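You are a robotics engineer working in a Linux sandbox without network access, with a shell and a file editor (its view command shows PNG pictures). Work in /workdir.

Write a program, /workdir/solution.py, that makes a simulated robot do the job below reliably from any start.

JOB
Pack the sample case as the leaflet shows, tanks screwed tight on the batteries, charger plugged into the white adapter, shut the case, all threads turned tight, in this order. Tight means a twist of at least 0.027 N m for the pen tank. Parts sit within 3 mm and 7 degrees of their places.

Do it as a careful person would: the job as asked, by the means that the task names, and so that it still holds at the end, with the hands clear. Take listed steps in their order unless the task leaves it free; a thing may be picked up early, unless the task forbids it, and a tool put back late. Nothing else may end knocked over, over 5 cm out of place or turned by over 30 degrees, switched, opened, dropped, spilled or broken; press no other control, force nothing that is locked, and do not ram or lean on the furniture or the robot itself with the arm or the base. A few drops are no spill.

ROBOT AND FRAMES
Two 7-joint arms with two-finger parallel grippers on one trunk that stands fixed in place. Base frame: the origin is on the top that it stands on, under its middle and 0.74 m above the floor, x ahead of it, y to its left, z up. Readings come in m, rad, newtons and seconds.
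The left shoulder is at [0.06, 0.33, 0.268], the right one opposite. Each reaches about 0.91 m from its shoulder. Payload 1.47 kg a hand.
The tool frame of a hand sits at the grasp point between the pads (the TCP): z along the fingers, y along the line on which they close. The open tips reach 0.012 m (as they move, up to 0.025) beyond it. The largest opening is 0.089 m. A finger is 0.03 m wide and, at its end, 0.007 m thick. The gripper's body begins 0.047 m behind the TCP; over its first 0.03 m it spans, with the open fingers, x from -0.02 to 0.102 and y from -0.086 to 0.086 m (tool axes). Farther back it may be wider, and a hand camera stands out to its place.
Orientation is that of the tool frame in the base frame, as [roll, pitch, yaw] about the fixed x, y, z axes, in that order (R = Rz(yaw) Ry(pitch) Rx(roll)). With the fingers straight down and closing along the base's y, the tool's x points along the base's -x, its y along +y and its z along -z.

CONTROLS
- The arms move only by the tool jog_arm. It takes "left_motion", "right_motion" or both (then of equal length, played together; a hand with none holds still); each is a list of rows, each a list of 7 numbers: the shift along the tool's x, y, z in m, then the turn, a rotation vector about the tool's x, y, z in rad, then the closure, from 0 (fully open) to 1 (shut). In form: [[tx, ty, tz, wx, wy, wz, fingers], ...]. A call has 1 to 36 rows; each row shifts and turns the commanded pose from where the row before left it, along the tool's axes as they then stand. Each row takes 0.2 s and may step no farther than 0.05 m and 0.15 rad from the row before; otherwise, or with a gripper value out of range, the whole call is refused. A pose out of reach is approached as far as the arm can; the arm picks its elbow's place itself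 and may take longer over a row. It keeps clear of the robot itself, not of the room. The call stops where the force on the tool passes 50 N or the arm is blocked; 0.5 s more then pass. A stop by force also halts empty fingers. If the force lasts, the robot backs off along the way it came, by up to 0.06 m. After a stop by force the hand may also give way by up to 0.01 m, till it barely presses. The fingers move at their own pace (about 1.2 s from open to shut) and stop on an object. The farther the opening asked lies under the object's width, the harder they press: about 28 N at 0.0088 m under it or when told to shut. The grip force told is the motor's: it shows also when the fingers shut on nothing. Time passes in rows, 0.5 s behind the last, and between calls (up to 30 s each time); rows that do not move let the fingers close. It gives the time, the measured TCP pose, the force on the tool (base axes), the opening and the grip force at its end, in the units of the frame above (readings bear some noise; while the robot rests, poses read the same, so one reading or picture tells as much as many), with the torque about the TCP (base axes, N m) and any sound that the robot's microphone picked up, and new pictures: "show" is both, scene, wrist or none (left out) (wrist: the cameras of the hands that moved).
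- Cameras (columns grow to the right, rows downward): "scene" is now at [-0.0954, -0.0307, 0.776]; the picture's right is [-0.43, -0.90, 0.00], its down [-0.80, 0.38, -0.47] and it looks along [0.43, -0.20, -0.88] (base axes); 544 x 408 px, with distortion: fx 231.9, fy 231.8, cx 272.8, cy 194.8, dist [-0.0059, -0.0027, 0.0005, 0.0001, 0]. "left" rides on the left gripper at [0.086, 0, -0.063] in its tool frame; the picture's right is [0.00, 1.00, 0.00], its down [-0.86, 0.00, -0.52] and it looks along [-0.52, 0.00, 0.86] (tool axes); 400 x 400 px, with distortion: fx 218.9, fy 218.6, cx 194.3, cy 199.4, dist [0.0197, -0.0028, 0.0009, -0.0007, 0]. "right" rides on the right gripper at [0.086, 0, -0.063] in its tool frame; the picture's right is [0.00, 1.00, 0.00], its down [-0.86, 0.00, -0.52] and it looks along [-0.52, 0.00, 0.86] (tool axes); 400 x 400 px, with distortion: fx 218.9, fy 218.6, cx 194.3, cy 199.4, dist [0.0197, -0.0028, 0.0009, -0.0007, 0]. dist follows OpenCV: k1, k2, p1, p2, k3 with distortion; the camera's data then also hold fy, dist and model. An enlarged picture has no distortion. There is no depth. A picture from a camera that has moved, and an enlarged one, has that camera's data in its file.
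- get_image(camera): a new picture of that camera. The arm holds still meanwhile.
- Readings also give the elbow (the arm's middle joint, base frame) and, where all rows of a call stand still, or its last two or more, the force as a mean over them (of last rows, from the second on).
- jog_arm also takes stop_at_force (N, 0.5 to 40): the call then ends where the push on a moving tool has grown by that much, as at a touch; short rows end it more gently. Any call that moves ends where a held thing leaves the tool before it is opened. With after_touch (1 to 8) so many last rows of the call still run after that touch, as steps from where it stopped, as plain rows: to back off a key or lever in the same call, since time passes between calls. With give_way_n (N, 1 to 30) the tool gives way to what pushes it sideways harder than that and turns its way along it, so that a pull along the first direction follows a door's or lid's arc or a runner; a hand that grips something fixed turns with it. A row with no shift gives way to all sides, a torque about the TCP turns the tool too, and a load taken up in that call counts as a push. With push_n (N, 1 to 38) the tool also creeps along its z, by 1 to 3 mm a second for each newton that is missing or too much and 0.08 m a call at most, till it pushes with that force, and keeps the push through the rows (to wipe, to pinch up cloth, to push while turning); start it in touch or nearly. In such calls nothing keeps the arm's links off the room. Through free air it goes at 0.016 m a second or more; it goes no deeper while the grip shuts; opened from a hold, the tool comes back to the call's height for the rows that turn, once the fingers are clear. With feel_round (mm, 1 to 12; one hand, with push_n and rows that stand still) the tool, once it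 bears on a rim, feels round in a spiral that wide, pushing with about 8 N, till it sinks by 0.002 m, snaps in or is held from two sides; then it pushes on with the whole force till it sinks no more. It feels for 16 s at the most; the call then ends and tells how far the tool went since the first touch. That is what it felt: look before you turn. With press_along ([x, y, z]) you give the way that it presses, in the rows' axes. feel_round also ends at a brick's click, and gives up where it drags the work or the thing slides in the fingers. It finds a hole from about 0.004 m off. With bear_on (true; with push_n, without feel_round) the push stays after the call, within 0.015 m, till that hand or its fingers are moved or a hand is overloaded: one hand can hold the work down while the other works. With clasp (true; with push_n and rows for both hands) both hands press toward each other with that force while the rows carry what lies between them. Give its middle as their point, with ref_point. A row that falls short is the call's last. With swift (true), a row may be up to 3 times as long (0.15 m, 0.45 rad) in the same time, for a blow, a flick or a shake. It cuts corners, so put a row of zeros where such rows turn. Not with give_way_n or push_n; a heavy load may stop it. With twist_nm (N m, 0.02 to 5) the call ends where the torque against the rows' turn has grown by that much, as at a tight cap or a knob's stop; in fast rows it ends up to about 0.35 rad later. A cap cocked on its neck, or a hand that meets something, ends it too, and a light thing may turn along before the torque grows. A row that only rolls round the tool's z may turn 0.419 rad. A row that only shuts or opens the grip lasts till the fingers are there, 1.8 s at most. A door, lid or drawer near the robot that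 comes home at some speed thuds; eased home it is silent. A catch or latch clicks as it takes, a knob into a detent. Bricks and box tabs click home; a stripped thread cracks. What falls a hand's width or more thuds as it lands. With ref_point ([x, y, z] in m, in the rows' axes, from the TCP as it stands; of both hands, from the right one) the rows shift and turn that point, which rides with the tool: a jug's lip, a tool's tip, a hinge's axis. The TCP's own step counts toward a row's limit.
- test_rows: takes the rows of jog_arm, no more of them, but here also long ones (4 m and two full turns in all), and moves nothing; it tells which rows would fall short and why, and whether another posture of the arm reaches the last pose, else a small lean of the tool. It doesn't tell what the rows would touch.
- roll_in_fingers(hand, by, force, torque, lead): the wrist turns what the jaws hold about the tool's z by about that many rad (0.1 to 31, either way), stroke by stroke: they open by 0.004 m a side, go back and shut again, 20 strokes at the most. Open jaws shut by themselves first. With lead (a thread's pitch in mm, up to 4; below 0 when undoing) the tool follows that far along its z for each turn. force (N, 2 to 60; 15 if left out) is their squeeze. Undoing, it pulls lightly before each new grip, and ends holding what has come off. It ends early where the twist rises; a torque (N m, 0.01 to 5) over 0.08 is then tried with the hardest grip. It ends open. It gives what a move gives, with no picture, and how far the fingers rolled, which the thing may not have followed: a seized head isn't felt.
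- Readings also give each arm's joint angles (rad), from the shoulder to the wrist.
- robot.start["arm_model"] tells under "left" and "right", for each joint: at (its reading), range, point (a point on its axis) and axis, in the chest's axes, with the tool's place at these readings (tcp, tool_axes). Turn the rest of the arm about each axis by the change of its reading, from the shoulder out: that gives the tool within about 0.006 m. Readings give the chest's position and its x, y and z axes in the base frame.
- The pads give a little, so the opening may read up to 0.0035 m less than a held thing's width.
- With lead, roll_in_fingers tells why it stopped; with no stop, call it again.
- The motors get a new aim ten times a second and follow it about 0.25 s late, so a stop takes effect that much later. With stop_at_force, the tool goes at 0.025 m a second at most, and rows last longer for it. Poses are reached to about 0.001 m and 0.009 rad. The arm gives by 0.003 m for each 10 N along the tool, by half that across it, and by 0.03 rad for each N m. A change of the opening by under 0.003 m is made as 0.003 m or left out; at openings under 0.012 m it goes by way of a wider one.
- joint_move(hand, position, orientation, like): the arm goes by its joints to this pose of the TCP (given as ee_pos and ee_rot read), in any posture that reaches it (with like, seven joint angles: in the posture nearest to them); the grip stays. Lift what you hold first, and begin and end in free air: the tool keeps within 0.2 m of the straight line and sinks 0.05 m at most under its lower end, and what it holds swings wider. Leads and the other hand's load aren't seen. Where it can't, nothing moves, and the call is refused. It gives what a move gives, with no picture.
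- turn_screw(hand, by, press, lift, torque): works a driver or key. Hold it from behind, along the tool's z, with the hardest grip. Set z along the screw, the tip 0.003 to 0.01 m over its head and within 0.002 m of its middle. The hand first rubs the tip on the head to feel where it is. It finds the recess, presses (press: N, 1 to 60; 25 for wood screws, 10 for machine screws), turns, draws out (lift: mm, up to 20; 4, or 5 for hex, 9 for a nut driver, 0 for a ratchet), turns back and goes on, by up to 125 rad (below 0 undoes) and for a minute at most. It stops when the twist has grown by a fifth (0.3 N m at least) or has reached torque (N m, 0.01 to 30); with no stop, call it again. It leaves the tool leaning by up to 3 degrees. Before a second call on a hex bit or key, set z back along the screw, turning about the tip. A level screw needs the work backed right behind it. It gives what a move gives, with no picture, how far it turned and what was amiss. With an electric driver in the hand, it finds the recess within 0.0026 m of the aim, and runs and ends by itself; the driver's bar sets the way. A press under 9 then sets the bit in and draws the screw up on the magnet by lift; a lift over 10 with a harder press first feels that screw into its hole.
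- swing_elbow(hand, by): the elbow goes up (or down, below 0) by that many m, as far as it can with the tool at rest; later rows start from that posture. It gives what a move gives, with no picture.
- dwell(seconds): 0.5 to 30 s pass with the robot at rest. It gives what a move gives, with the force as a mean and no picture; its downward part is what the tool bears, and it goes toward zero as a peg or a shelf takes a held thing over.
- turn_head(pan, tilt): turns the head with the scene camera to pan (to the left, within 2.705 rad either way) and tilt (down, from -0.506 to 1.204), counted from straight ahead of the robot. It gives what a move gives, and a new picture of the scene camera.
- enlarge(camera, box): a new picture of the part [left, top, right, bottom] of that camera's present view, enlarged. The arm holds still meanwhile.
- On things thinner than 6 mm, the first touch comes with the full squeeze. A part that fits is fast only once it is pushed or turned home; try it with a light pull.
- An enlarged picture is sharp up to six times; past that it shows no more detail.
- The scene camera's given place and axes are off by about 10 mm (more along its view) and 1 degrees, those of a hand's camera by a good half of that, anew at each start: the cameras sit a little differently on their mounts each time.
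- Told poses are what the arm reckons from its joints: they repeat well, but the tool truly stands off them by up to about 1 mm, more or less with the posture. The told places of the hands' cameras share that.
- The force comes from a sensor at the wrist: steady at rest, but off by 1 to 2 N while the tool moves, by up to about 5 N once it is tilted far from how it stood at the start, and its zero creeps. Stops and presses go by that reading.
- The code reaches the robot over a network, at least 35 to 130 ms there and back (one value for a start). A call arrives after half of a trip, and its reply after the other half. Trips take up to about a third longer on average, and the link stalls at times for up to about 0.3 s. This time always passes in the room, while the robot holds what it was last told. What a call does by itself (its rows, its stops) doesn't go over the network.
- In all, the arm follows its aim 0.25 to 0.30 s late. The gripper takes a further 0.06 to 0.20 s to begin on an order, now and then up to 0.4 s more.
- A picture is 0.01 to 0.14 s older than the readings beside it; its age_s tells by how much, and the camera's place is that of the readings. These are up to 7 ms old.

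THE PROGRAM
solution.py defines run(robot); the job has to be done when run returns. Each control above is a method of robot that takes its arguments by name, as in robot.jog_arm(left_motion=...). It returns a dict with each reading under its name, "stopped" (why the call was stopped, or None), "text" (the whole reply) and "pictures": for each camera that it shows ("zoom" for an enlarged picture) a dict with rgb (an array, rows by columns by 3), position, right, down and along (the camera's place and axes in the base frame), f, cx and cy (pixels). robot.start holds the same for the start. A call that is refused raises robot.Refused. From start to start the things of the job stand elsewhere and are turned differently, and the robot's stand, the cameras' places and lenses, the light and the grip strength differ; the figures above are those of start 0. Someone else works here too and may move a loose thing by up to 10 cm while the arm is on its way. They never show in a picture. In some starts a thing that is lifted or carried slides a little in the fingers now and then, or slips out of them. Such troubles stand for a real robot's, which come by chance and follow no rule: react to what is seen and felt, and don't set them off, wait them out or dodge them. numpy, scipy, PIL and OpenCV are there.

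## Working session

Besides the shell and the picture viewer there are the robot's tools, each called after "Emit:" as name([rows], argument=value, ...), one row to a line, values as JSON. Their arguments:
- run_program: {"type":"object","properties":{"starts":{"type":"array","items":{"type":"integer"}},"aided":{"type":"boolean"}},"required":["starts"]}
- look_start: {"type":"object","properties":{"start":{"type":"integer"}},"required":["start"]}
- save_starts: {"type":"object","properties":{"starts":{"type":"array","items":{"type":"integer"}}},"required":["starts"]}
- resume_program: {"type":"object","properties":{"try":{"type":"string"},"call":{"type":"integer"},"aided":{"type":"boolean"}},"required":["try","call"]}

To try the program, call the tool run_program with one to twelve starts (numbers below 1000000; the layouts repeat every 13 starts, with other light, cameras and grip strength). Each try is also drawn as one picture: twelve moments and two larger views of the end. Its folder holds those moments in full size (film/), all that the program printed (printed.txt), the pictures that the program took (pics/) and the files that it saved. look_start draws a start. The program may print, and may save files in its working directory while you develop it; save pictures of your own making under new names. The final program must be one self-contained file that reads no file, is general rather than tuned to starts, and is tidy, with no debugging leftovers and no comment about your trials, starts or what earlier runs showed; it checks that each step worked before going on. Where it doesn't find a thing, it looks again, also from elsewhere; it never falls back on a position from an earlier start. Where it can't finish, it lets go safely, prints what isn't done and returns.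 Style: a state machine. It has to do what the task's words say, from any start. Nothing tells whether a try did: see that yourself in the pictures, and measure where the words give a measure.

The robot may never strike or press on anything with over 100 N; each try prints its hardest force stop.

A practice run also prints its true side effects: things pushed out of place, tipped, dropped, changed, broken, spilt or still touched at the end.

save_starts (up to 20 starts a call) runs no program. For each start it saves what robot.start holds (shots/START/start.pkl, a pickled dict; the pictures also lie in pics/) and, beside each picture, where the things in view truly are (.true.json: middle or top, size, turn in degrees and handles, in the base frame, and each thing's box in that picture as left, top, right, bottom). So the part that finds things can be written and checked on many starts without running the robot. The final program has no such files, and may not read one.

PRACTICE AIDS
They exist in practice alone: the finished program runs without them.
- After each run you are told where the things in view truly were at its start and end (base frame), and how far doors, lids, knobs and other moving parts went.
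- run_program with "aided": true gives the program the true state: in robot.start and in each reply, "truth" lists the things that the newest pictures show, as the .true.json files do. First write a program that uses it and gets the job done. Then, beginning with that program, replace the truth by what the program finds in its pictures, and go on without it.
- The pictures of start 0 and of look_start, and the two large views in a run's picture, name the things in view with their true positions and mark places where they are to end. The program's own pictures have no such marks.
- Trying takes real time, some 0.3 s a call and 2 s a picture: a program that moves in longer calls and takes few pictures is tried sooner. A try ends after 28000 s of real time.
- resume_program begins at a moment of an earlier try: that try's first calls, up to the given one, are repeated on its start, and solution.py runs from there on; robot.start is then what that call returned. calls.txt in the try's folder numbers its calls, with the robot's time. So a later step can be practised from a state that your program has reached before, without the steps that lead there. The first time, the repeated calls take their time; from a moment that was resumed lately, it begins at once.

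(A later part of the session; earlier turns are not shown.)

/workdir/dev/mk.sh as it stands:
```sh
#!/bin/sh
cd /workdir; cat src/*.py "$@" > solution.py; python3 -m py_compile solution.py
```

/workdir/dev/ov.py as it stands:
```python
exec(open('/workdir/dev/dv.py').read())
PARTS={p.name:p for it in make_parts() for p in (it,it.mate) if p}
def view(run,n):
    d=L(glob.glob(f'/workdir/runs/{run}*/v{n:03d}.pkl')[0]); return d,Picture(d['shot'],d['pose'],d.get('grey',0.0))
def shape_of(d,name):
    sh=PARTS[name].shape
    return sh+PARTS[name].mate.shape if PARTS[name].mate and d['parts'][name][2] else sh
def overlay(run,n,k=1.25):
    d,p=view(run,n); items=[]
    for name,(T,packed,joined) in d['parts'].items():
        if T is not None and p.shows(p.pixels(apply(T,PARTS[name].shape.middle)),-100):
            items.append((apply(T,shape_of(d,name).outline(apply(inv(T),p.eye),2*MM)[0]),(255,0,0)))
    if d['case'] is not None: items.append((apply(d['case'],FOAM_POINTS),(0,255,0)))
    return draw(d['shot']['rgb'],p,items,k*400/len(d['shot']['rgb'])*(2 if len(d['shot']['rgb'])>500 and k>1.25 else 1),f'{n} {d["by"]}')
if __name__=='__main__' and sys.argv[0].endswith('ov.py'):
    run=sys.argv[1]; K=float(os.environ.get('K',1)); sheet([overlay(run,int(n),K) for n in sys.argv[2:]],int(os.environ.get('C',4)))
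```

```bash
cd /workdir; for s in 69 70 68; do echo == $s; awk '/^STAND_UP/{f=1} f{print} /PLACE charger/{exit}' runs/038_start$s/log.txt | grep -v "true\|still" | cut -c1-150 | grep -E "PLUG|entered|misfit|TROUBLE|DROP|pushed|resting white|sight|adopt"; done; cat src/f_parts.py; dev/mk.sh; K=1 C=4 python3 dev/ov.py 038_start65 61 64 67 68 69 71 72 75
```

```text
== 69
PLUG_IN charger [call 351, t 603, real 969]
DROP charger  left [0.23 0.03 0.07] in case [-0.    0.26  0.04]
  TROUBLE the charger slipped out of the left hand [call 354]
PLUG_IN charger [call 396, t 679, real 1076]
    v66 resting white adapter 0.87 [-0.44  0.29  0.    0.58  0.82  0.01]
    v67 resting white adapter 0.78 [ 0.72  1.6  -0.    0.2   0.42  3.53]
    v67 sight charger 0.98 [ 0.89  0.58  0.2   0.22  0.16 -0.68]
    v68 resting white adapter 0.74 [-1.21 -1.92 -0.   -0.52  0.81  1.6 ]
    v68 plug misfit [25.14  0.37  0.44] [-4.44  0.14 -0.93]
    v68 entered [-9.71 -0.15 -0.16] [ 0.2  1.1 -2.5]
    v68 entered [-10.04  -0.52  -0.01] [-0.1  1.4 -2.7]
    v68 entered [-10.53  -0.36  -0.61] [ 0.   1.4 -3.2]
    v68 entered [-9.93 -0.05 -0.39] [ 0.1  1.4 -2.5]
    v68 entered [-9.58 -0.21 -0.9 ] [ 0.1  1.2 -2.6]
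    v68 entered [-10.79  -0.36   1.84] [ 0.1  1.1 -2.6]
    v68 entered [-10.66  -0.08  -1.55] [ 0.3  1.  -3. ]
  TROUBLE the plug does not find the socket [call 455]
PLUG_IN charger [call 476, t 773, real 1199]
    v71 resting white adapter 0.81 [ 1.07  1.51 -0.    0.75 -0.66 -3.66]
    v72 resting white adapter 0.74 [ 0.73  0.65 -0.    0.13  0.19  3.72]
    v72 sight charger 0.99 [ 0.93  0.06 -0.42  0.48  0.81 -0.32]
    v73 resting white adapter 0.78 [-1.97 -0.55  0.   -1.05  0.37  0.74]
    v73 plug misfit [24.99  0.03  0.72] [-3.97 -0.65 -1.27]
    v73 entered [-9.57 -0.06  0.32] [ 0.   1.4 -2.4]
    v73 entered [-9.74 -0.16  0.69] [ 0.3  1.2 -2.7]
    v73 entered [-10.54  -0.01  -1.24] [ 0.1  1.  -2.4]
    v73 entered [-10.46   0.15  -0.64] [ 0.1  1.  -2.4]
    v73 entered [-8.09 -1.07  0.04] [ 0.4  1.1 -2.3]
    v73 pushed [-0.71 -1.09  1.16] [ 0.4  1.  -1.2] ['snap']
== 70
PLUG_IN charger [call 375, t 621, real 1037]
    v61 resting white adapter 0.88 [ 0.5  -0.37  0.    0.7   0.87  0.24]
    v62 resting white adapter 0.77 [-0.2  -0.18  0.    0.2   0.25  2.99]
    v62 sight charger 1.0 [ 0.03 -0.5  -0.18 -0.12  0.06 -0.58]
    v63 resting white adapter 0.82 [ 0.28 -0.07 -0.   -0.5   0.22  0.42]
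    v63 plug misfit [24.35 -0.12  0.01] [-3.75  0.47 -0.32]
    v63 entered [-10.27  -0.56   0.65] [-0.5  0.   0.5]
    v63 entered [-10.13  -0.66   0.69] [-0.4  0.1  0.4]
    v63 entered [-9.84  0.2  -1.09] [-0.5  0.   0.6]
    v63 entered [-9.26  0.56 -0.09] [0.1 0.  0.3]
    v63 entered [-9.36 -0.59  0.06] [-0.3  0.   0.3]
    v63 entered [-10.19   0.49   1.25] [-0.4  0.1  0.5]
    v63 entered [-10.22  -0.26  -1.8 ] [-0.3 -0.2  0.5]
  TROUBLE the plug does not find the socket [call 428]
PLUG_IN charger [call 430, t 679, real 1112]
    v64 resting white adapter 0.88 [-0.15  1.43  0.    0.59 -0.09 -3.23]
    v65 resting white adapter 0.74 [-0.72 -0.16  0.   -0.05  0.04  3.6 ]
    v65 sight charger 1.0 [-0.41 -0.14 -0.35 -0.08  0.35 -0.55]
    v66 resting white adapter 0.85 [ 0.41  0.57  0.    0.09 -0.38 -3.35]
    v66 plug misfit [24.75 -0.35  0.27] [-2.15 -0.24  0.36]
    v66 entered [-6.72  0.35 -0.48] [-0.1 -0.1 -0.7]
    v66 pushed [-0.11  0.49  0.25] [0.1 0.4 1.8] ['snap']
== 68
PLUG_IN charger [call 369, t 617, real 1017]
DROP charger  left [0.28 0.07 0.06] in case [-0.03  0.31  0.04]
  TROUBLE the charger slipped out of the left hand [call 372]
  TROUBLE the charger slipped out of the right hand [call 415]
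PLUG_IN charger [call 472, t 802, real 1284]
    v71 resting white adapter 0.86 [0.33 0.3  0.   0.98 1.16 0.05]
    v72 resting white adapter 0.92 [-0.9   1.4   0.   -1.05 -1.21  0.16]
    v72 sight charger 0.98 [-1.34  0.75  0.62  0.17  0.26  0.1 ]
    v73 resting white adapter 0.84 [ 0.54 -0.97  0.   -0.35 -0.51 -0.47]
    v73 plug misfit [25.27  0.04 -0.76] [ 0.08 -1.99  0.21]
    v73 entered [-7.85  0.15  0.36] [-0.4 -0.3  2.2]
    v73 pushed [-0.6   0.21  0.01] [-0.3 -0.8  2.2] ['snap']
# ---------------------------------------------------------------- the parts

UPRIGHT = turn(y=-90 * DEG)
SQUARE_TURNS = [turn(*vector) for vector in Rotation.create_group("O").as_rotvec()]
RACK_HEIGHT = 0.02
BOTTLE_COLOURS = ("red", "yellow", "green", "brown")
PEN_COLOURS = ("white", "purple")


def placed_at(x, y, z, yaw):
    """A pose from millimetres and degrees."""
    return shift(x * MM, y * MM, z * MM) @ turn(z=yaw * DEG)


def on_end(pose):
    return abs(pose[2, 0]) > 0.7


@dataclass(eq=False)
class Grip:
    """A pose of the tool in a part's frame, the width between the pads, and how much worse than the best it is."""
    pose: np.ndarray
    width: float
    drawback: float


def grips(width, *ways, base=np.eye(4), flipped=2.5):
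    """Grips from above on something that lies along x, each with the camera toward either end.

    A way is (place of the finger's middle along x, depth of its lowest point under the axis, lean of the hand's top
    toward +x) in mm and degrees. The camera sees the part best from the side that the hand leans away from.
    """
    found = []
    for flip, (rank, (place, depth, lean)) in itertools.product((1, -1), enumerate(ways)):
        side, lean = flip * (1 if lean <= 0 else -1), lean * DEG
        height = 4 + 12 * abs(np.sin(lean)) - 4 * np.cos(lean) - depth
        pose = shift(place * MM, 0, height * MM) @ pointing_down(np.pi * (side < 0), lean * side)
        drawback = 0.6 * rank + (flipped if flip < 0 else 0)
        found.append(Grip(base @ pose @ shift(z=-finger_tip(width * MM)), width * MM, drawback))
    return [grip for grip in found if np.isfinite(grip.drawback)]


@dataclass(eq=False)
class Part:
    """A thing to pack, and what is known of it.

    seat is its place in the case's frame, and mate the part that is still to be joined to it. mark tells its ends
    apart: a spot, the way that the spot faces, and a step from it onto plain colour. height is that of its middle on
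    the rack, and cradles tells where along x (mm) the rack bears it. pose is where it last rested, doubts holds the
    spots at which it was sought in vain, and failures the tool poses at which it was not gripped.
    """
    name: str
    shape: Shape
    colour: str
    grips: list
    seat: np.ndarray = None
    mate: object = None
    is_round: bool = True
    stands: bool = False
    mark: tuple = None
    height: float = RACK_HEIGHT
    cradles: tuple = ()
    pose: np.ndarray = None
    doubts: list = field(default_factory=list)
    failures: list = field(default_factory=list)
    known: bool = False
    level_known: bool = False
    on_rack: bool = False
    loose: bool = False
    packed: bool = False

    @property
    def centre(self):
        return apply(self.pose, self.shape.middle)

    def rack(self):
        """Balls round the cradles and their posts, or round the bar that a coil stands in."""
        if self.shape is RACKED_COIL:
            return np.array([(*self.centre[:2], 0.004, 0.016)])
        across = np.linspace(-1, 1, 5) * (self.shape.size[1] / 2 + 0.002)
        spots = [(x * MM, y, z) for x in self.cradles for y in across for z in (-0.011, -0.005)]
        return np.c_[apply(self.pose, np.reshape(spots, (-1, 3))), np.full(len(spots), 0.003)]

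    def join_mate(self):
        self.shape, self.mate = self.shape + self.mate.shape, None

    def alike(self, pose, like):
        """A measured pose; the roll of a round part cannot be seen and is taken from another."""
        return aligned(pose, like) if self.is_round else pose

    def reversed(self, pose):
        """The pose with the part's ends swapped."""
        return pose @ shift(*2 * self.shape.middle) @ turn(z=np.pi)

    def stances(self):
        """The ways in which the part can rest, the proper one first."""
        lying = [np.eye(4)] if self.is_round else [np.eye(4), turn(x=90 * DEG)]
        standing = [turn(z=np.pi) @ UPRIGHT, inv(UPRIGHT)] if self.shape.size[0] < 0.08 else []
        return standing + lying if self.stands else lying + standing

    def uprightness(self, pose):
        """1 in the proper stance, 0 on its side, -1 upside down."""
        return round(pose[2, 0] if self.stands else abs(pose[2, 2]))

    def spare_grips(self, pose):
        """Grips across the part at rest in any pose, each with a stance in which it can set the part down again."""
        ahead = heading(pose[:3, 2 if on_end(pose) else 0])
        found = [(grip, self.stances()[0]) for grip in self.grips if self.uprightness(pose) == 1]
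        for quarter in range(4):
            base = inv(pose) @ shift(*apply(pose, self.shape.middle)) @ turn(z=ahead + quarter * 90 * DEG)
            stance = max(SQUARE_TURNS, key=lambda square: np.trace(square @ base))
            tipped = turn(y=90 * DEG) @ stance
            length, width, _ = np.abs(stance[:3, :3]) @ self.shape.size / MM
            if width < 50:
                ways = [(0, 3, 0), (0, 3, -20), (0, 3, -35)] + [(-7, 3, -42)] * int(length > 45)
                found += [(grip, stance) for grip in grips(width, *ways, base=base, flipped=1.0)]
            if width < 50 and self.uprightness(tipped) > self.uprightness(stance):
                end_to_end = abs(stance[1, 0]) > 0.5
                leaning = [(6 if end_to_end else min(7, length / 2 - 10), 5, lean) for lean in (-57, -62)]
                found += [(grip, tipped) for grip in grips(width, *leaning, base=base, flipped=np.inf)]
        return found


def make_pen(number, colour):
    tank_grips = grips(14, (27.5, 6, -25), (27.5, 6, -15), (10.5, 5, 20), flipped=np.inf)
    tank = Part(f"tank {number}", TANK, "blue", tank_grips, cradles=(5, 42))
    battery_grips = grips(14, (-15.5, 6, -25), (-14, 7, -35), (-33.5, 4.5, 25), (-34, 6, 35))
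    return Part(f"{colour} battery", battery_shape(colour), colour, battery_grips, mate=tank,
                mark=((-0.016, 0, 0.007), UP, (0.006, 0, 0)), cradles=(-73, -11))


def make_parts():
    """The parts in the leaflet's order. The seats of pens and bottles are set once their tags have been read."""
    car = Part("car adapter", CAR_ADAPTER, "black", grips(19.6, (45.5, 5, -25), (46.5, 5, -35)),
               placed_at(27.55, 109.55, 1.7, -90), cradles=(10, 48))
    adapter = Part("white adapter", ADAPTER, "white", grips(30, (18, 0, -55), (18, 0, -60), flipped=np.inf),
                   is_round=False, mark=((0, 0, 0), (-1, 0, 0), (0, 0, 0.007)), cradles=(4.5, 33.5))
    charger = Part("charger", CHARGER, "black", grips(20, (-9, 4, -45), (-10, 4, -52), flipped=np.inf),
                   placed_at(-34.5, 57.6, 0.6, 180), adapter, is_round=False, cradles=(-29, -4))
    bottle_grips = grips(19, (28.5, 5, -30), (29.5, 6, -35), (28, 4, -25), (30.5, 6, -45))
    bottles = [Part(f"{colour} bottle", bottle_shape(colour), colour, bottle_grips, cradles=(7, 52))
               for colour in BOTTLE_COLOURS]
    tin_grips = grips(31.4, (6, 0, -40), (6, 0, -33), (6, 0, -48), (6, 0, -56), base=shift(0.0095) @ inv(UPRIGHT))
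    tin = Part("tin", TIN, "orange", tin_grips, placed_at(-50.5, 100.6, -6.7, 180) @ UPRIGHT, stands=True,
               mark=((0.0199, 0, 0), (1, 0, 0), (0, 0.0105, 0)), height=0.014)
    coil_grips = grips(13, (0, 0, 0), base=shift(0.011) @ inv(UPRIGHT), flipped=0)
    coils = [Part(f"coil {number}", RACKED_COIL, "white", coil_grips, placed_at(63.5, y, -7.7, 90) @ UPRIGHT,
                  stands=True, height=0.0204) for number, y in enumerate(COIL_ROWS, 1)]
    return [make_pen(*pen) for pen in enumerate(PEN_COLOURS, 1)] + [car, charger, *bottles, tin, *coils]
```

View /workdir/pics/m1.png

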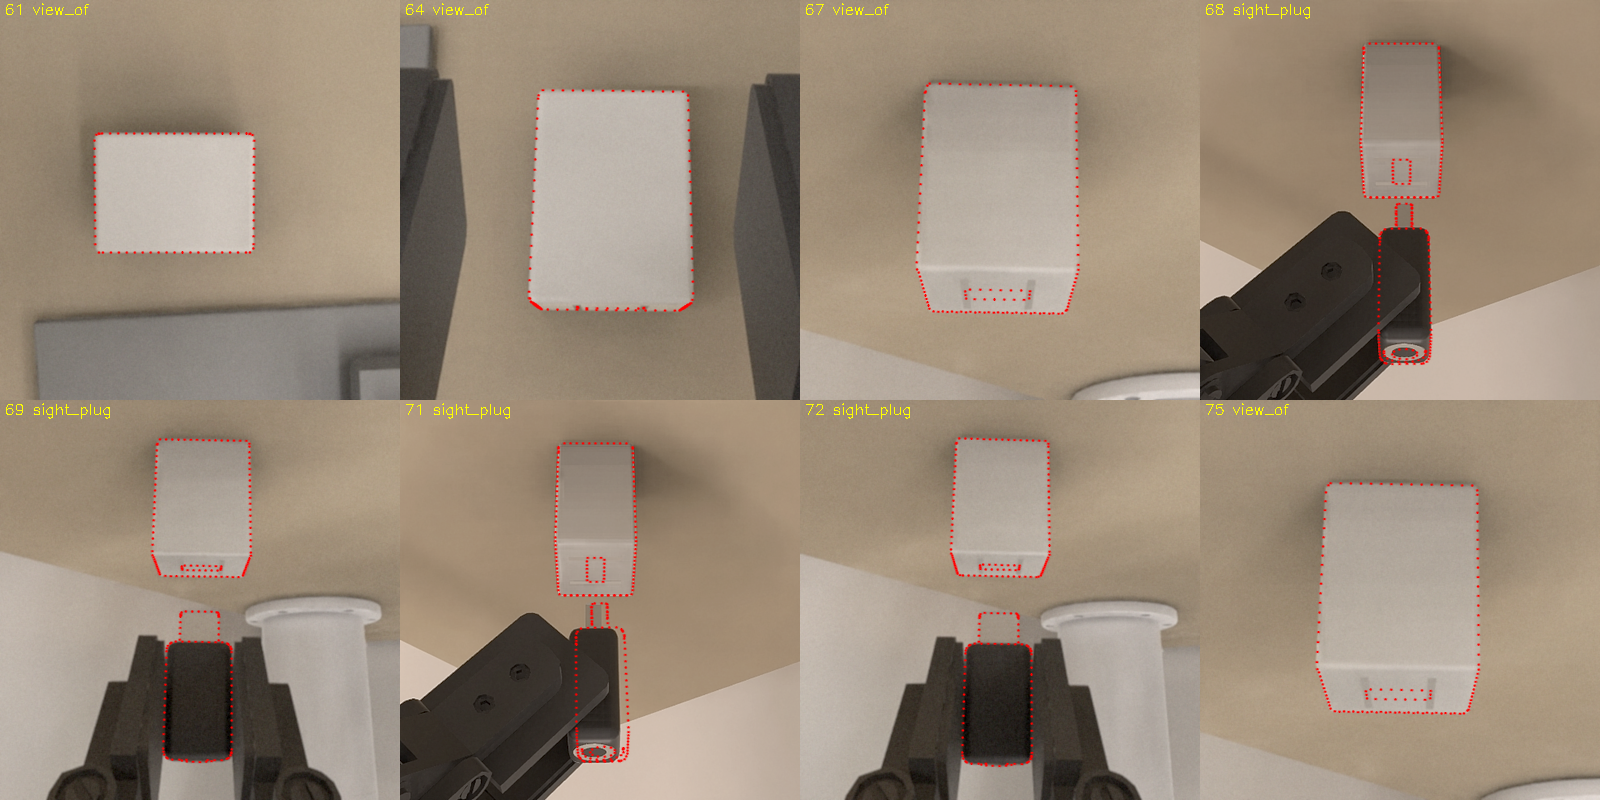

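```bash
cd /workdir; cat dev/ov.py; grep -n "^ADAPTER\|^CHARGER" -A6 src/c_shapes.py; sed -n 1,125p src/c_shapes.py
```

```text
exec(open('/workdir/dev/dv.py').read())
PARTS={p.name:p for it in make_parts() for p in (it,it.mate) if p}
def view(run,n):
    d=L(glob.glob(f'/workdir/runs/{run}*/v{n:03d}.pkl')[0]); return d,Picture(d['shot'],d['pose'],d.get('grey',0.0))
def shape_of(d,name):
    sh=PARTS[name].shape
    return sh+PARTS[name].mate.shape if PARTS[name].mate and d['parts'][name][2] else sh
def overlay(run,n,k=1.25):
    d,p=view(run,n); items=[]
    for name,(T,packed,joined) in d['parts'].items():
        if T is not None and p.shows(p.pixels(apply(T,PARTS[name].shape.middle)),-100):
            items.append((apply(T,shape_of(d,name).outline(apply(inv(T),p.eye),2*MM)[0]),(255,0,0)))
    if d['case'] is not None: items.append((apply(d['case'],FOAM_POINTS),(0,255,0)))
    return draw(d['shot']['rgb'],p,items,k*400/len(d['shot']['rgb'])*(2 if len(d['shot']['rgb'])>500 and k>1.25 else 1),f'{n} {d["by"]}')
if __name__=='__main__' and sys.argv[0].endswith('ov.py'):
    run=sys.argv[1]; K=float(os.environ.get('K',1)); sheet([overlay(run,int(n),K) for n in sys.argv[2:]],int(os.environ.get('C',4)))
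121:CHARGER = (block("black", -33.65, 0, 9.9, 6.9, 2.5) + turned((-34.05, 5.55, "metal"), (-33, 5.55, None))
122-           + turned((-34.1, 3.35, "black"), (-33, 3.35, None))
123-           + Shape([("white", -0.1, ring(6.05, 2.3, 0), 9.1, ring(6.05, 2.3, 0)),
124-                    ("white", 9.1, ring(6.05, 2.3, 0), 9.9, ring(5.45, 1.7, 0))]))
125:ADAPTER = block("white", 0, 40, 15, 12, 1.2) + Shape([("dark", -0.05, ring(6.4, 2.65, 0), 1, ring(6.4, 2.65, 0))])
126-TIN = turned((0, 15.2, "orange"), (0.5, 15.7, "orange"), (18.9, 15.7, "orange"), (19.9, 14.7, None))
127-
128-
129-def coil_head(ring_colour):
130-    return turned((9.7, 7.2, "metal"), (9.8, 7.2, None), (9.8, 6.47, "metal"), (19.1, 6.47, None),
131-                  (19.1, 6.65, ring_colour), (20.6, 6.65, None), (20.6, 6.47, "white"), (21.1, 6.47, "white"),
# ---------------------------------------------------------------- shapes

SIDES = np.arange(24) * 2 * np.pi / 24


def ring(half_y, half_z=None, corner=None):
    """A rounded rectangle or a circle, as its reach (mm) toward each of the SIDES."""
    half_z = half_y if half_z is None else half_z
    corner = min(half_y, half_z) if corner is None else corner
    return (half_y - corner) * np.abs(np.cos(SIDES)) + (half_z - corner) * np.abs(np.sin(SIDES)) + corner


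def along(corners, spacing, closed=False):
    """Evenly spaced points of a polygon, and its direction at each."""
    corners = np.vstack([corners, corners[:1]]) if closed else np.asarray(corners, float)
    legs = np.diff(corners, axis=0)
    ends = np.cumsum(np.linalg.norm(legs, axis=1))
    count = int(ends[-1] / spacing + 0.5)
    run = (np.arange(count) + 0.5) * ends[-1] / max(count, 1)
    leg = np.searchsorted(ends, run)
    return corners[leg + 1] - unit(legs)[leg] * (ends[leg] - run)[:, None], unit(legs)[leg]


class Shape:
    """Coloured convex solids, each lofted between two sections along x: (colour, x0, section0, x1, section1) in mm."""

    def __init__(self, solids):
        self.solids = solids
        self.colours = np.array([solid[0] for solid in solids] + ["outside"])
        half = (SIDES[1] - SIDES[0]) / 2
        planes, corners = [], []
        for _, x0, section0, x1, section1 in solids:
            slope = (section1 - section0) / (x1 - x0)
            sides = np.c_[-slope, np.cos(SIDES), np.sin(SIDES), (section0 - slope * x0) * MM]
            planes.append(np.vstack([sides, (-1, 0, 0, -x0 * MM), (1, 0, 0, x1 * MM)]))
            corners.append([np.c_[np.full(len(SIDES), x),
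                                  (np.roll(reach, -1) * -np.sin(SIDES) + reach * np.sin(SIDES + 2 * half)),
                                  (np.roll(reach, -1) * np.cos(SIDES) - reach * np.cos(SIDES + 2 * half))]
                            * (MM, MM / np.sin(2 * half), MM / np.sin(2 * half))
                            for x, reach in ((x0, section0), (x1, section1))])
        self.planes, self.corners = np.array(planes), np.array(corners)
        self.low, self.high = self.corners.min((0, 1, 2)), self.corners.max((0, 1, 2))
        self.middle, self.size = (self.low + self.high) / 2, self.high - self.low

    def __add__(self, other):
        return Shape(self.solids + other.solids)

    def cast(self, eye, points, grown=0.0):
        """Along the sight lines from the eye to the points: how far the shape is, and which solid (-1: none)."""
        room = (self.planes[..., 3] + grown - self.planes[..., :3] @ eye).astype(np.float32)[..., None]
        rate = (self.planes[..., :3] @ unit(points - eye).T + 1e-9).astype(np.float32)
        depth = room / rate
        enter, leave = np.where(rate < 0, depth, 0).max(1), np.where(rate > 0, depth, np.inf).min(1)
        enter = np.where(enter < leave, enter, np.inf)
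        return enter.min(0), np.where(np.isfinite(enter.min(0)), enter.argmin(0), -1)

    def outline(self, eye, spacing=1.2 * MM):
        """The colour borders that the eye sees: points, directions across them, and the colours on both sides."""
        lines = []
        for solid, (planes, (first, last)) in enumerate(zip(self.planes, self.corners)):
            facing = planes[:len(SIDES), :3] @ eye > planes[:len(SIDES), 3]
            pieces = [along(first, spacing, True), along(last, spacing, True)]
            pieces += [along([first[k], last[k]], spacing) for k in np.nonzero(facing != np.roll(facing, -1))[0]]
            lines += [(points, tangents, np.full(len(points), solid)) for points, tangents in pieces]
        points, tangents, own = (np.concatenate(column) for column in zip(*lines))
        across = unit(np.cross(tangents, points - eye))
        depth, solid = (a.reshape(2, -1) for a in self.cast(eye, np.vstack([points - 0.15 * MM * across,
                                                                           points + 0.15 * MM * across])))
        open_view = (solid == own) | (depth > np.linalg.norm(points - eye, axis=1) - 0.5 * MM)
        colours = self.colours[solid]
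        keep = (solid == own).any(0) & open_view.all(0) & (colours[0] != colours[1])
        return points[keep], across[keep], colours[:, keep]

    def balls(self, pose):
        """Balls along x that fill the shape."""
        radius = self.size.min() / 2
        places = np.linspace(self.low[0] + radius, self.high[0] - radius, int(self.size[0] / radius))
        return np.c_[apply(pose, np.outer(places, (1, 0, 0))), np.full(len(places), radius)]

    def distance(self, pose, points):
        return box_distance(pose @ shift(*self.middle), self.size / 2, points)

    def resting(self, rotation):
        """The pose in which the shape, turned so, rests on the origin with its middle above it."""
        return raised(rotation, np.abs(rotation[2, :3]) @ self.size / 2) @ shift(*-self.middle)

    def points(self, pose):
        return apply(pose, self.corners.reshape(-1, 3))


def turned(*stations):
    """A round shape from stations (x, radius, colour up to the next station or None) in mm."""
    return Shape([(colour, x0, ring(r0), x1, ring(r1))
                  for (x0, r0, colour), (x1, r1, _) in zip(stations, stations[1:]) if colour])


def block(colour, x0, x1, half_y, half_z, corner):
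    """A box with rounded edges."""
    steps = [(corner * (1 - np.cos(angle)), corner * (1 - np.sin(angle))) for angle in (12 * DEG, 45 * DEG, 78 * DEG)]
    stations = [(x0 + x, cut) for x, cut in steps] + [(x1 - x, cut) for x, cut in steps[::-1]]
    stations = [(x, ring(half_y - cut, half_z - cut, corner - cut)) for x, cut in stations]
    return Shape([(colour, *first, *last) for first, last in zip(stations, stations[1:])])


def battery_shape(colour):
    return turned((-82.1, 6, colour), (-81.1, 7, "metal"), (-78.2, 7, colour), (-6.05, 7, "metal"), (-0.5, 7, "metal"),
                  (0, 6.5, None), (-1, 4.2, "dark"), (0.03, 4.2, None))


def bottle_shape(colour):
    return turned((0, 8.05, "cream"), (1.45, 9.5, "cream"), (4.15, 9.5, colour), (36.15, 9.5, "cream"),
                  (39.6, 9.5, "cream"), (42.1, 7.3, colour), (59.5, 7.3, colour), (62.1, 4.9, None))


TANK = turned((-4.65, 2, "metal"), (-3.75, 2.9, "metal"), (0, 2.9, None), (0, 6.3, "metal"), (0.75, 7.05, "metal"),
              (9.1, 7.05, "blue"), (41.1, 7.05, "metal"), (45.6, 7.05, "metal"), (47.15, 5.45, "black"),
              (47.2, 5.4, None), (47.15, 4.5, "black"), (61.5, 4.5, "black"), (62.15, 3.85, None))
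CAR_ADAPTER = turned((0, 10.8, "black"), (1.65, 12.45, "black"), (5.25, 12.45, "orange"), (8, 12.45, "black"),
                     (19.1, 12.45, "black"), (20.1, 11.45, None), (20.1, 9.5, "black"), (52.2, 9.5, "black"),
                     (55.3, 6.8, None), (55.3, 2.4, "metal"), (57.5, 2.4, "metal"), (58, 1.9, None))
CHARGER = (block("black", -33.65, 0, 9.9, 6.9, 2.5) + turned((-34.05, 5.55, "metal"), (-33, 5.55, None))
           + turned((-34.1, 3.35, "black"), (-33, 3.35, None))
           + Shape([("white", -0.1, ring(6.05, 2.3, 0), 9.1, ring(6.05, 2.3, 0)),
                    ("white", 9.1, ring(6.05, 2.3, 0), 9.9, ring(5.45, 1.7, 0))]))
ADAPTER = block("white", 0, 40, 15, 12, 1.2) + Shape([("dark", -0.05, ring(6.4, 2.65, 0), 1, ring(6.4, 2.65, 0))])
```

```bash
cd /workdir; cat src/h_finder.py
```

```text
# ---------------------------------------------------------------- finding things

# Where a camera looks (x, y), and toward which side it stands back from there (degrees). Four views cover the work.
VIEWS = [(0.29, -0.25, 0), (0.24, -0.55, 0), (0.26, 0.05, 0), (0.28, 0.2, -30),
         (0.28, -0.06, 35), (0.28, -0.42, -35), (0.28, -0.7, 30), (0.33, -0.1, -20)]
VIEW_MARGIN = 0.02
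# Roughly the level on which a stray part rests: among the racks, and on the foam or in it.
STRAY_LEVEL, STRAY_LEVEL_IN_CASE = 0.008, 0.021


class Finder:
    """Searches pictures for the case, its lid, the parts and bare table."""

    def __init__(self, cell):
        self.cell, self.table = cell, work_grid(5 * MM, 0.0)
        self.bare = np.zeros(len(self.table), bool)

    def missing(self):
        return [part for part in self.cell.parts if not part.known]

    def look_at(self, point, distances, toward, slants, swings=(0, -20, 20)):
        """Bring a camera to look at a point; that of an empty hand rather than a full one, else that of the nearer."""
        nearer = "left" if point[1] > -0.08 else "right"
        for hand in sorted(self.cell.hands.values(), key=lambda hand: (hand.part is not None, hand.side != nearer)):
            choices = [[hand.viewing(point, distance, toward + swing * DEG, slant * DEG)]
                       for distance in distances for slant in slants for swing in swings]
            planner = hand.planner(FULL_OPENING, other_parked=True)
            if any(planner.postures(poses, VIEW_MARGIN) for poses in choices):
                hand.other.park()
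                if hand.part is None:
                    hand.open_to(FULL_OPENING)
                hand.reach(choices, VIEW_MARGIN)
                return hand
        raise Trouble("no camera gets to the place")

    def visit(self, x, y, toward):
        """An overview and what hides things in it. The case is sought in it at once if its place is not known."""
        picture = self.look_at((x, y, RACK_HEIGHT), (0.31, 0.35), toward * DEG, (30, 40)).overview()
        if not self.cell.case_known:
            self.find_case(picture)
        hidden = self.cell.screen(margin=2 * MM)
        self.note_bare(picture, hidden)
        return picture, hidden

    def find_case(self, picture):
        cell, before = self.cell, self.cell.case
        places = work_grid(5 * MM, FOAM_TOP)
        tones = picture.sample(picture.tones, picture.pixels(places)[None])[0]
        greyish = (np.abs(np.diff(tones)).max(1) < 0.1) & (np.abs(tones.mean(1)) < 0.7)
        places = places[greyish & picture.shows(picture.pixels(places))]
        if not len(places):
            return
        score = contrast_score(picture, FOAM_POINTS[::7], FOAM_ACROSS[::7], FOAM_BRIGHTER[::7], 4 * MM)
        moves = np.eye(6)[[0, 1, 5]] * [[3 * MM], [3 * MM], [2 * DEG]]
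        poses = spread_out(places, [turn(z=yaw * DEG) for yaw in range(-72, 73, 4)])
        cell.case = search(score, poses, moves, 20)[0][0]
        try:
            cell.measure_case(picture)
            if before is None:
                self.read_tags(picture)
            cell.lid_angle = None
        except Trouble:
            cell.case, cell.case_known = before, False

    def read_tags(self, picture):
        """Give each bottle and pen the pocket that bears its colour; the last of a kind gets the one that is left."""
        def agreement(colour, x, y):
            spots = apply(self.cell.case, np.array([(x + dx, y + dy, 0) for dx in (-2, 0, 2) for dy in (-1, 1)]) * MM)
            return picture.sample(picture.likeness(colour), picture.pixels(spots)[None]).mean()

        def agreements(rows):
            return sorted(agreement(colour, BOTTLE_TAG_X, y) for colour, y in zip(BOTTLE_COLOURS, rows))

        bottle_rows = max(itertools.permutations(BOTTLE_ROWS), key=lambda rows: sum(agreements(rows)))
        pen_rows = sorted(PEN_ROWS, key=lambda x: agreement("purple", x, PEN_TAG_Y))
        self.cell.note("tags", np.array(agreements(bottle_rows)), np.array([agreement("purple", x, PEN_TAG_Y) for x in pen_rows]), bottle_rows, pen_rows)
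        if agreements(bottle_rows)[1] < 0.1:
            raise Trouble("the tags cannot be read")
        seats = {f"{colour} bottle": placed_at(-8.5, y, -0.2, 180) for colour, y in zip(BOTTLE_COLOURS, bottle_rows)}
        seats |= {f"{colour} battery": placed_at(x, -31, -0.75, 90) for colour, x in zip(PEN_COLOURS, pen_rows)}
        for item in self.cell.items:
            item.seat = seats.get(item.name, item.seat)

    def find_lid(self):
        """Measure how far the lid stands open, from the outline of its free end."""
        cell, angles = self.cell, np.arange(-2, 112) * DEG

        def agreement(angle):
            pose = cell.lid(angle) @ shift(z=LID_THICKNESS / 2)
            points, across, colours = LID.outline(apply(inv(pose), picture.eye), 5 * MM)
            seen = (points[:, 0] > LID_LENGTH / 3) & ~picture.conceals(apply(pose, points), hidden)
            brighter = np.where(colours[1] == "outside", 1, -1)
            score = contrast_score(picture, points[seen], across[seen], brighter[seen], 2 * MM)
            return score(pose[None])[0] if seen.sum() > 30 else 0.0

        for swing in (0, 25, -25):
            toward = heading(cell.case[:3, 0]) + swing * DEG
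            hand = self.look_at(apply(cell.lid(75 * DEG), (0.12, 0, 0)), (0.28, 0.33), toward, (25, 35))
            picture, hidden = hand.look(), cell.screen(margin=2 * MM)
            scores = [agreement(angle) for angle in angles]
            cell.note("lid at", angles[np.argmax(scores)] / DEG, max(scores))
            if max(scores) > 0.35:
                cell.lid_angle = angles[np.argmax(scores)]
                return
        cell.case_known = False
        raise Trouble("the lid is not made out")

    def note_bare(self, picture, hidden):
        """The table is bare where it looks smooth and has its usual tint, which is yellower than the boards."""
        pixels = picture.pixels(self.table)[None]
        sharp, soft = (picture.sample(cv2.GaussianBlur(picture.tones, (0, 0), blur), pixels)[0] for blur in (2, 5))
        likely = (np.abs(sharp - soft).max(1) < 0.035) & (sharp[:, 0] - sharp[:, 2] > 0.15)
        likely &= ~picture.conceals(self.table, hidden) & (self.table[:, 0] < WORK_AREA[1, 0] + 0.03)
        if likely.any():
            tints = np.diff(sharp)
            self.bare |= likely & (np.abs(tints - np.median(tints[likely], 0)).max(1) < 0.08)

    def resting_places(self, part, stance, near, yaws=range(0, 360, 45), count=5):
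        """Poses in a stance on bare table, at a few spots well apart, the nearest first."""
        borders, clutter = cKDTree(self.table[~self.bare, :2]), self.cell.clutter(part)

        def roomy(points):
            return np.minimum(borders.query(points[:, :2])[0], ball_distance(clutter, points)) > 0.032

        inside = ((self.table[:, :2] > WORK_AREA[0]) & (self.table[:, :2] < WORK_AREA[1])).all(1)
        spots = self.table[inside & roomy(self.table)]
        spots = spots[np.argsort(np.linalg.norm(spots[:, :2] - near[:2], axis=1))]
        while len(spots) and count:
            poses = [shift(*spots[0]) @ turn(z=yaw * DEG) @ part.shape.resting(stance) for yaw in yaws]
            poses = [pose for pose in poses if roomy(part.shape.balls(pose)[:, :3]).all()]
            yield from poses
            spots = spots[np.linalg.norm(spots - spots[0], axis=1) > (0.06 if poses else 0.01)]
            count -= bool(poses)

    def find_parts(self, views, least_merit, on_racks=False):
        """Look for all that is missing; the parts with strong colours first, as they rule places out for the others."""
        for part in sorted(self.missing(), key=lambda part: (part.colour in SHADES, -part.shape.size[0])):
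            stances = [raised(part.stances()[0], part.height) @ shift(*-part.shape.middle)]
            if not on_racks:
                part.shape = COIL if part.shape is RACKED_COIL else part.shape
                stances = [part.shape.resting(stance) for stance in part.stances()]
            found = [candidate for view in views for stance in stances
                     for hunch in self.hunches(*view, part, stance, on_racks)
                     for candidate in self.examine([view], part, hunch, ON_ITS_LEVEL)]
            self.cell.note("find", part.name, np.array(sorted([f[1] for f in found])[::-1][:5]))
            merit, pose = likeliest(part, found)
            if merit > least_merit:
                part.pose, part.known, part.level_known, part.on_rack = pose, True, on_racks, on_racks
                if on_racks:
                    self.cell.racks[part] = part.rack()

    def vacant(self, places):
        """Which places are not taken up by a part that is known."""
        return np.all([np.ones(len(places), bool)] + [part.shape.distance(pose, places) > 4 * MM
                                                      for part, pose in self.cell.whereabouts().items()], 0)

    def open_places(self, picture, hidden, height, on_racks):
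        """Vacant points at a height over the ground's rough level, shown by the picture and not behind the lid."""
        cell, places = self.cell, work_grid(3 * MM, height + (0 if on_racks else STRAY_LEVEL))
        places = places[picture.shows(picture.pixels(places), 8)]
        free = ~hidden(picture.eye, places)
        if cell.case_known:
            in_case = box_distance(cell.case, (0.09, 0.126, 0.05), places) < 0
            places[in_case, 2] += STRAY_LEVEL_IN_CASE - STRAY_LEVEL
            free &= ~(in_case & on_racks)
            for share in np.linspace(0, 0.8, 20):
                free &= box_distance(*cell.lid_boxes()[-1], places + share * (picture.eye - places)) > 0
        return places[free & self.vacant(places)]

    def hunches(self, picture, hidden, part, stance, on_racks, count=4):
        """The poses, well apart, at which the colours of a part in this stance roughly agree with the picture."""
        middle = apply(stance, part.shape.middle)
        places = self.open_places(picture, hidden, middle[2], on_racks)
        if not len(places):
            return
        likeness = picture.likeness(part.colour).astype(np.float32)
        blobs = cv2.GaussianBlur(likeness, (0, 0), 4) - cv2.GaussianBlur(likeness, (0, 0), 25)
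        pixels = picture.pixels(places + 0.007 * UP).astype(int).clip(0, picture.size - 1)
        places = places[np.argsort(-blobs[pixels[:, 1], pixels[:, 0]])[:1500]]
        yaws = [0] if part.is_round and on_end(stance) else range(0, 360, 12)
        poses = spread_out(places - middle, [turn(z=yaw * DEG) @ stance for yaw in yaws])
        score = colour_score(picture, part.shape, apply(inv(stance), 0.3 * UP), 2.5 * MM)
        values, middles = in_batches(score, poses), apply(poses, part.shape.middle)
        for _ in range(count):
            best = values.argmax()
            if values[best] < 0.25:
                return
            yield poses[best]
            values[np.linalg.norm(middles - middles[best], axis=1) < 0.02] = 0

    def examine(self, views, part, hunch, freedom):
        """A hunch made exact, with either end ahead: how it ranks, its merit and its pose."""
        for start in (hunch,) if on_end(hunch) and len(views) == 1 else (hunch, part.reversed(hunch)):
            pose, merit = locate(part.shape, start, views, *freedom)
            middle = apply(pose, part.shape.middle)
            if len(views) == 1:
                concealed = views[0][0].conceals(part.shape.points(pose), views[0][1]).mean()
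                doubts = sum(np.linalg.norm(spot - middle) < 0.035 for spot in part.doubts)
                merit = merit * min(1.2 - concealed, 1) * 0.5 ** doubts
            if self.vacant(middle[None])[0]:
                marked = max(mark_contrast(picture, part, pose) for picture, _ in views)
                yield merit + 0.3 * marked, merit, part.alike(pose, start)

    def pinpoint(self, part):
        """Two close views, one slanting and one steep, tell how a stray part lies; else the spot is doubted."""
        swings, views = (0, -45, 45, -90, 90, -135, 135), []
        part.doubts.append(part.centre)
        try:
            for slants in ((40, 32), (3, 10, 18)):
                hand = self.look_at(part.centre, (0.18, 0.24, 0.32), 0.0, slants, swings)
                views.append(self.cell.view_of(hand, part, 0.03))
        finally:
            part.known = False
        found = [candidate for hunch in self.deep_hunches(views, part)
                 for candidate in self.examine(views, part, hunch, ANYHOW)]
        merit, pose = likeliest(part, found)
        self.cell.note("pinpoint", np.array(sorted([f[1] for f in found])[::-1][:4]), merit, *([] if pose is None else [apply(pose, part.shape.middle) / MM, pose[:3, 0]]))
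        if merit < (FAIR_MERIT + GOOD_MERIT) / 2:
            raise Trouble(f"the {part.name} is not made out where it seemed to be")
        part.pose, part.known, part.level_known, part.on_rack = pose, True, True, False
        part.doubts.pop()

    def deep_hunches(self, views, part, count=4):
        """The part's rough pose, and the best hunches of any leaning in the last view, at depths that suit all."""
        (picture, hidden), shape, ranked = views[-1], part.shape, []
        rolls = (0,) if part.is_round else (0, 45, 90, 135)
        leanings = [turn(y=pitch * DEG) @ turn(x=roll * DEG) for pitch in (0, 25, -25, 55, -55) for roll in rolls]
        for leaning in leanings + [UPRIGHT, inv(UPRIGHT)]:
            for hunch in self.hunches(picture, hidden, part, shape.resting(leaning), False, 2):
                sight = apply(hunch, shape.middle) - picture.eye
                poses = spread_out(np.outer(np.arange(-18, 25, 3) * MM, sight / sight[2]), [hunch])
                values = agreement(shape, hunch, views, 2.5 * MM)(poses)
                ranked.append((values.max(), poses[values.argmax()]))
        return [part.pose] + [pose for _, pose in sorted(ranked, key=lambda entry: -entry[0])[:count]]


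def likeliest(part, candidates):
    """The merit and pose of the best candidate among those that lie much as the highest ranking one does."""
    if not candidates:
        return 0.0, None
    leader = max(candidates, key=lambda candidate: candidate[0])[2]
    return max(((merit, pose) for _, merit, pose in candidates if angle_between(pose[:3, 0], leader[:3, 0]) < 40 * DEG
                and np.linalg.norm(apply(pose - leader, part.shape.middle)) < 0.01), key=lambda candidate: candidate[0])


def mark_contrast(picture, part, pose):
    """How plainly a part's mark shows, from 0 to 1; where it faces away, nothing speaks for it or against it."""
    if part.mark is None:
        return 0.0
    spot, facing, step = map(np.array, part.mark)
    if angle_between(facing, apply(inv(pose), picture.eye) - spot) > 78 * DEG:
        return 0.35
    cross = spot + np.vstack([np.outer(np.linspace(-0.3, 0.3, 9), way) for way in (step, np.cross(facing, step))])
    pixels = picture.pixels(apply(pose, [cross, cross - step, cross + step]))
    mark, *sides = picture.sample(picture.tones, pixels).mean(2)
    contrast = np.abs(np.clip(mark, np.min(sides, 0), np.max(sides, 0)) - mark)
    return min(np.percentile(contrast, 80) / 0.25, 1)
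```

```bash
cd /workdir; for d in runs/03[24678]_*; do echo -n "${d:5} "; grep -E "plug misfit" $d/log.txt | head -1 | cut -c21-80 | tr '\n' ' '; echo -n " n=$(grep -c entered $d/log.txt) "; grep -m1 entered $d/log.txt | cut -c17-40; done; K=2 C=2 python3 dev/ov.py 038_start70 61 62 63 66
```

```text
032_start39 [23.76 -0.36 -2.47] [-0.31 -1.28  0.32]  n=1 [-5.88 -0.44  0.18] [0. 
032_start40 [23.98  0.4  -0.91] [0.47 0.76 0.07]  n=1 [-6.26 -0.11  0.52] [-1.
032_start41 [22.6  -0.   -2.16] [ 0.03 -1.44 -0.29]  n=1 [-7.11  0.55  0.01] [-0.
032_start43 [23.71 -0.84 -3.62] [ 0.67 -1.36  0.33]  n=1 [-5.99  0.55  0.11] [ 1.
032_start44 [22.83 -0.22 -0.16] [-0.09 -1.65 -0.17]  n=1 [-5.96  0.18  0.48] [-0.
032_start45 [23.54 -0.16 -0.65] [-0.02 -0.69  0.61]  n=1 [-6.17  0.38  0.1 ] [ 0.
032_start47 [24.25  0.04 -2.  ] [ 0.03 -1.36  0.16]  n=1 [-5.9  -0.06  0.2 ] [ 0.
032_start50 [23.84  0.12 -2.03] [-0.06 -0.9   0.35]  n=1 [-6.51 -0.39 -0.17] [-0.
034_start41 [24.07  0.28 -1.32] [ 0.49 -1.59 -0.25]  n=1 [-7.13  0.84  0.01] [-0.
034_start42 [24.68  0.11 -1.72] [-0.85  0.53 -0.01]  n=1 [-7.18  0.37 -0.36] [-0.
034_start46 [23.59  0.04 -3.31] [ 0.18 -1.28 -0.5 ]  n=1 [-6.89  0.2   0.11] [0.2
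034_start47 [23.58 -0.06 -1.32] [-0.09  0.19  0.19]  n=1 [-6.42  0.2   0.24] [ 0.
034_start48 [23.56  0.15 -2.14] [ 0.28 -1.99  0.03]  n=1 [-6.8   0.02 -0.04] [-0.
034_start49 [24.08 -0.53 -2.36] [0.2  0.06 0.01]  n=1 [-6.56 -0.08  0.12] [-0.
034_start51 [24.11  0.36 -1.85] [-1.53  0.68  0.04]  n=1 [-6.13  0.46 -0.12] [0.4
034_start60 [24.08 -0.08 -2.77] [-0.09 -1.91  0.01]  n=1 [-6.85 -0.15  0.5 ] [ 0.
036_start52 [25.05  0.1  -0.73] [ 0.22 -0.97  0.13]  n=1 [-7.08 -0.54 -0.2 ] [ 0.
036_start53 [25.33 -0.69 -1.49] [-0.72  5.83 -0.13]  n=8 [-11.17  -0.03   0.42] [
036_start54  n=0 036_start55 [23.8  -0.13  1.38] [-1.18  0.07 -0.09]  n=1 [-7.16 -0.18 -0.19] [-0.
036_start56  n=0 036_start57 [24.82 -0.33 -0.39] [-0.29 -1.43  0.56]  n=1 [-6.73 -0.06  0.58] [-1.
037_start58 [24.91  0.54  0.15] [ 0.19  0.24 -0.2 ]  n=1 [-7.31  0.32  0.03] [ 0.
037_start59 [24.68 -0.29  0.04] [-0.13 -0.96  0.26]  n=1 [-7.4  -0.44  0.66] [ 0.
037_start61  n=0 037_start62 [24.04  0.11 -0.38] [-0.16 -1.26 -0.01]  n=1 [-6.66 -0.23  0.02] [ 0.
037_start63 [24.4  -0.   -0.12] [ 0.71 -0.76  0.28]  n=1 [-6.89  0.2   0.57] [-0.
037_start64  n=0 038_start65 [24.66 -0.34  0.43] [-0.18 -0.41  0.03]  n=42 [-10.12  -0.19   0.6 ] [
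038_start66 [24.61 -0.89 -0.25] [-0.08 -0.95 -0.05]  n=1 [-6.83  0.03 -0.23] [ 0.
038_start67 [24.67  0.08  0.31] [ 0.16 -2.1   0.18]  n=1 [-7.76  0.43 -0.25] [-0.
038_start68 [25.27  0.04 -0.76] [ 0.08 -1.99  0.21]  n=1 [-7.85  0.15  0.36] [-0.
038_start69 [25.14  0.37  0.44] [-4.44  0.14 -0.93]  n=12 [-9.71 -0.15 -0.16] [ 0.
038_start70 [24.35 -0.12  0.01] [-3.75  0.47 -0.32]  n=8 [-10.27  -0.56   0.65] [
```

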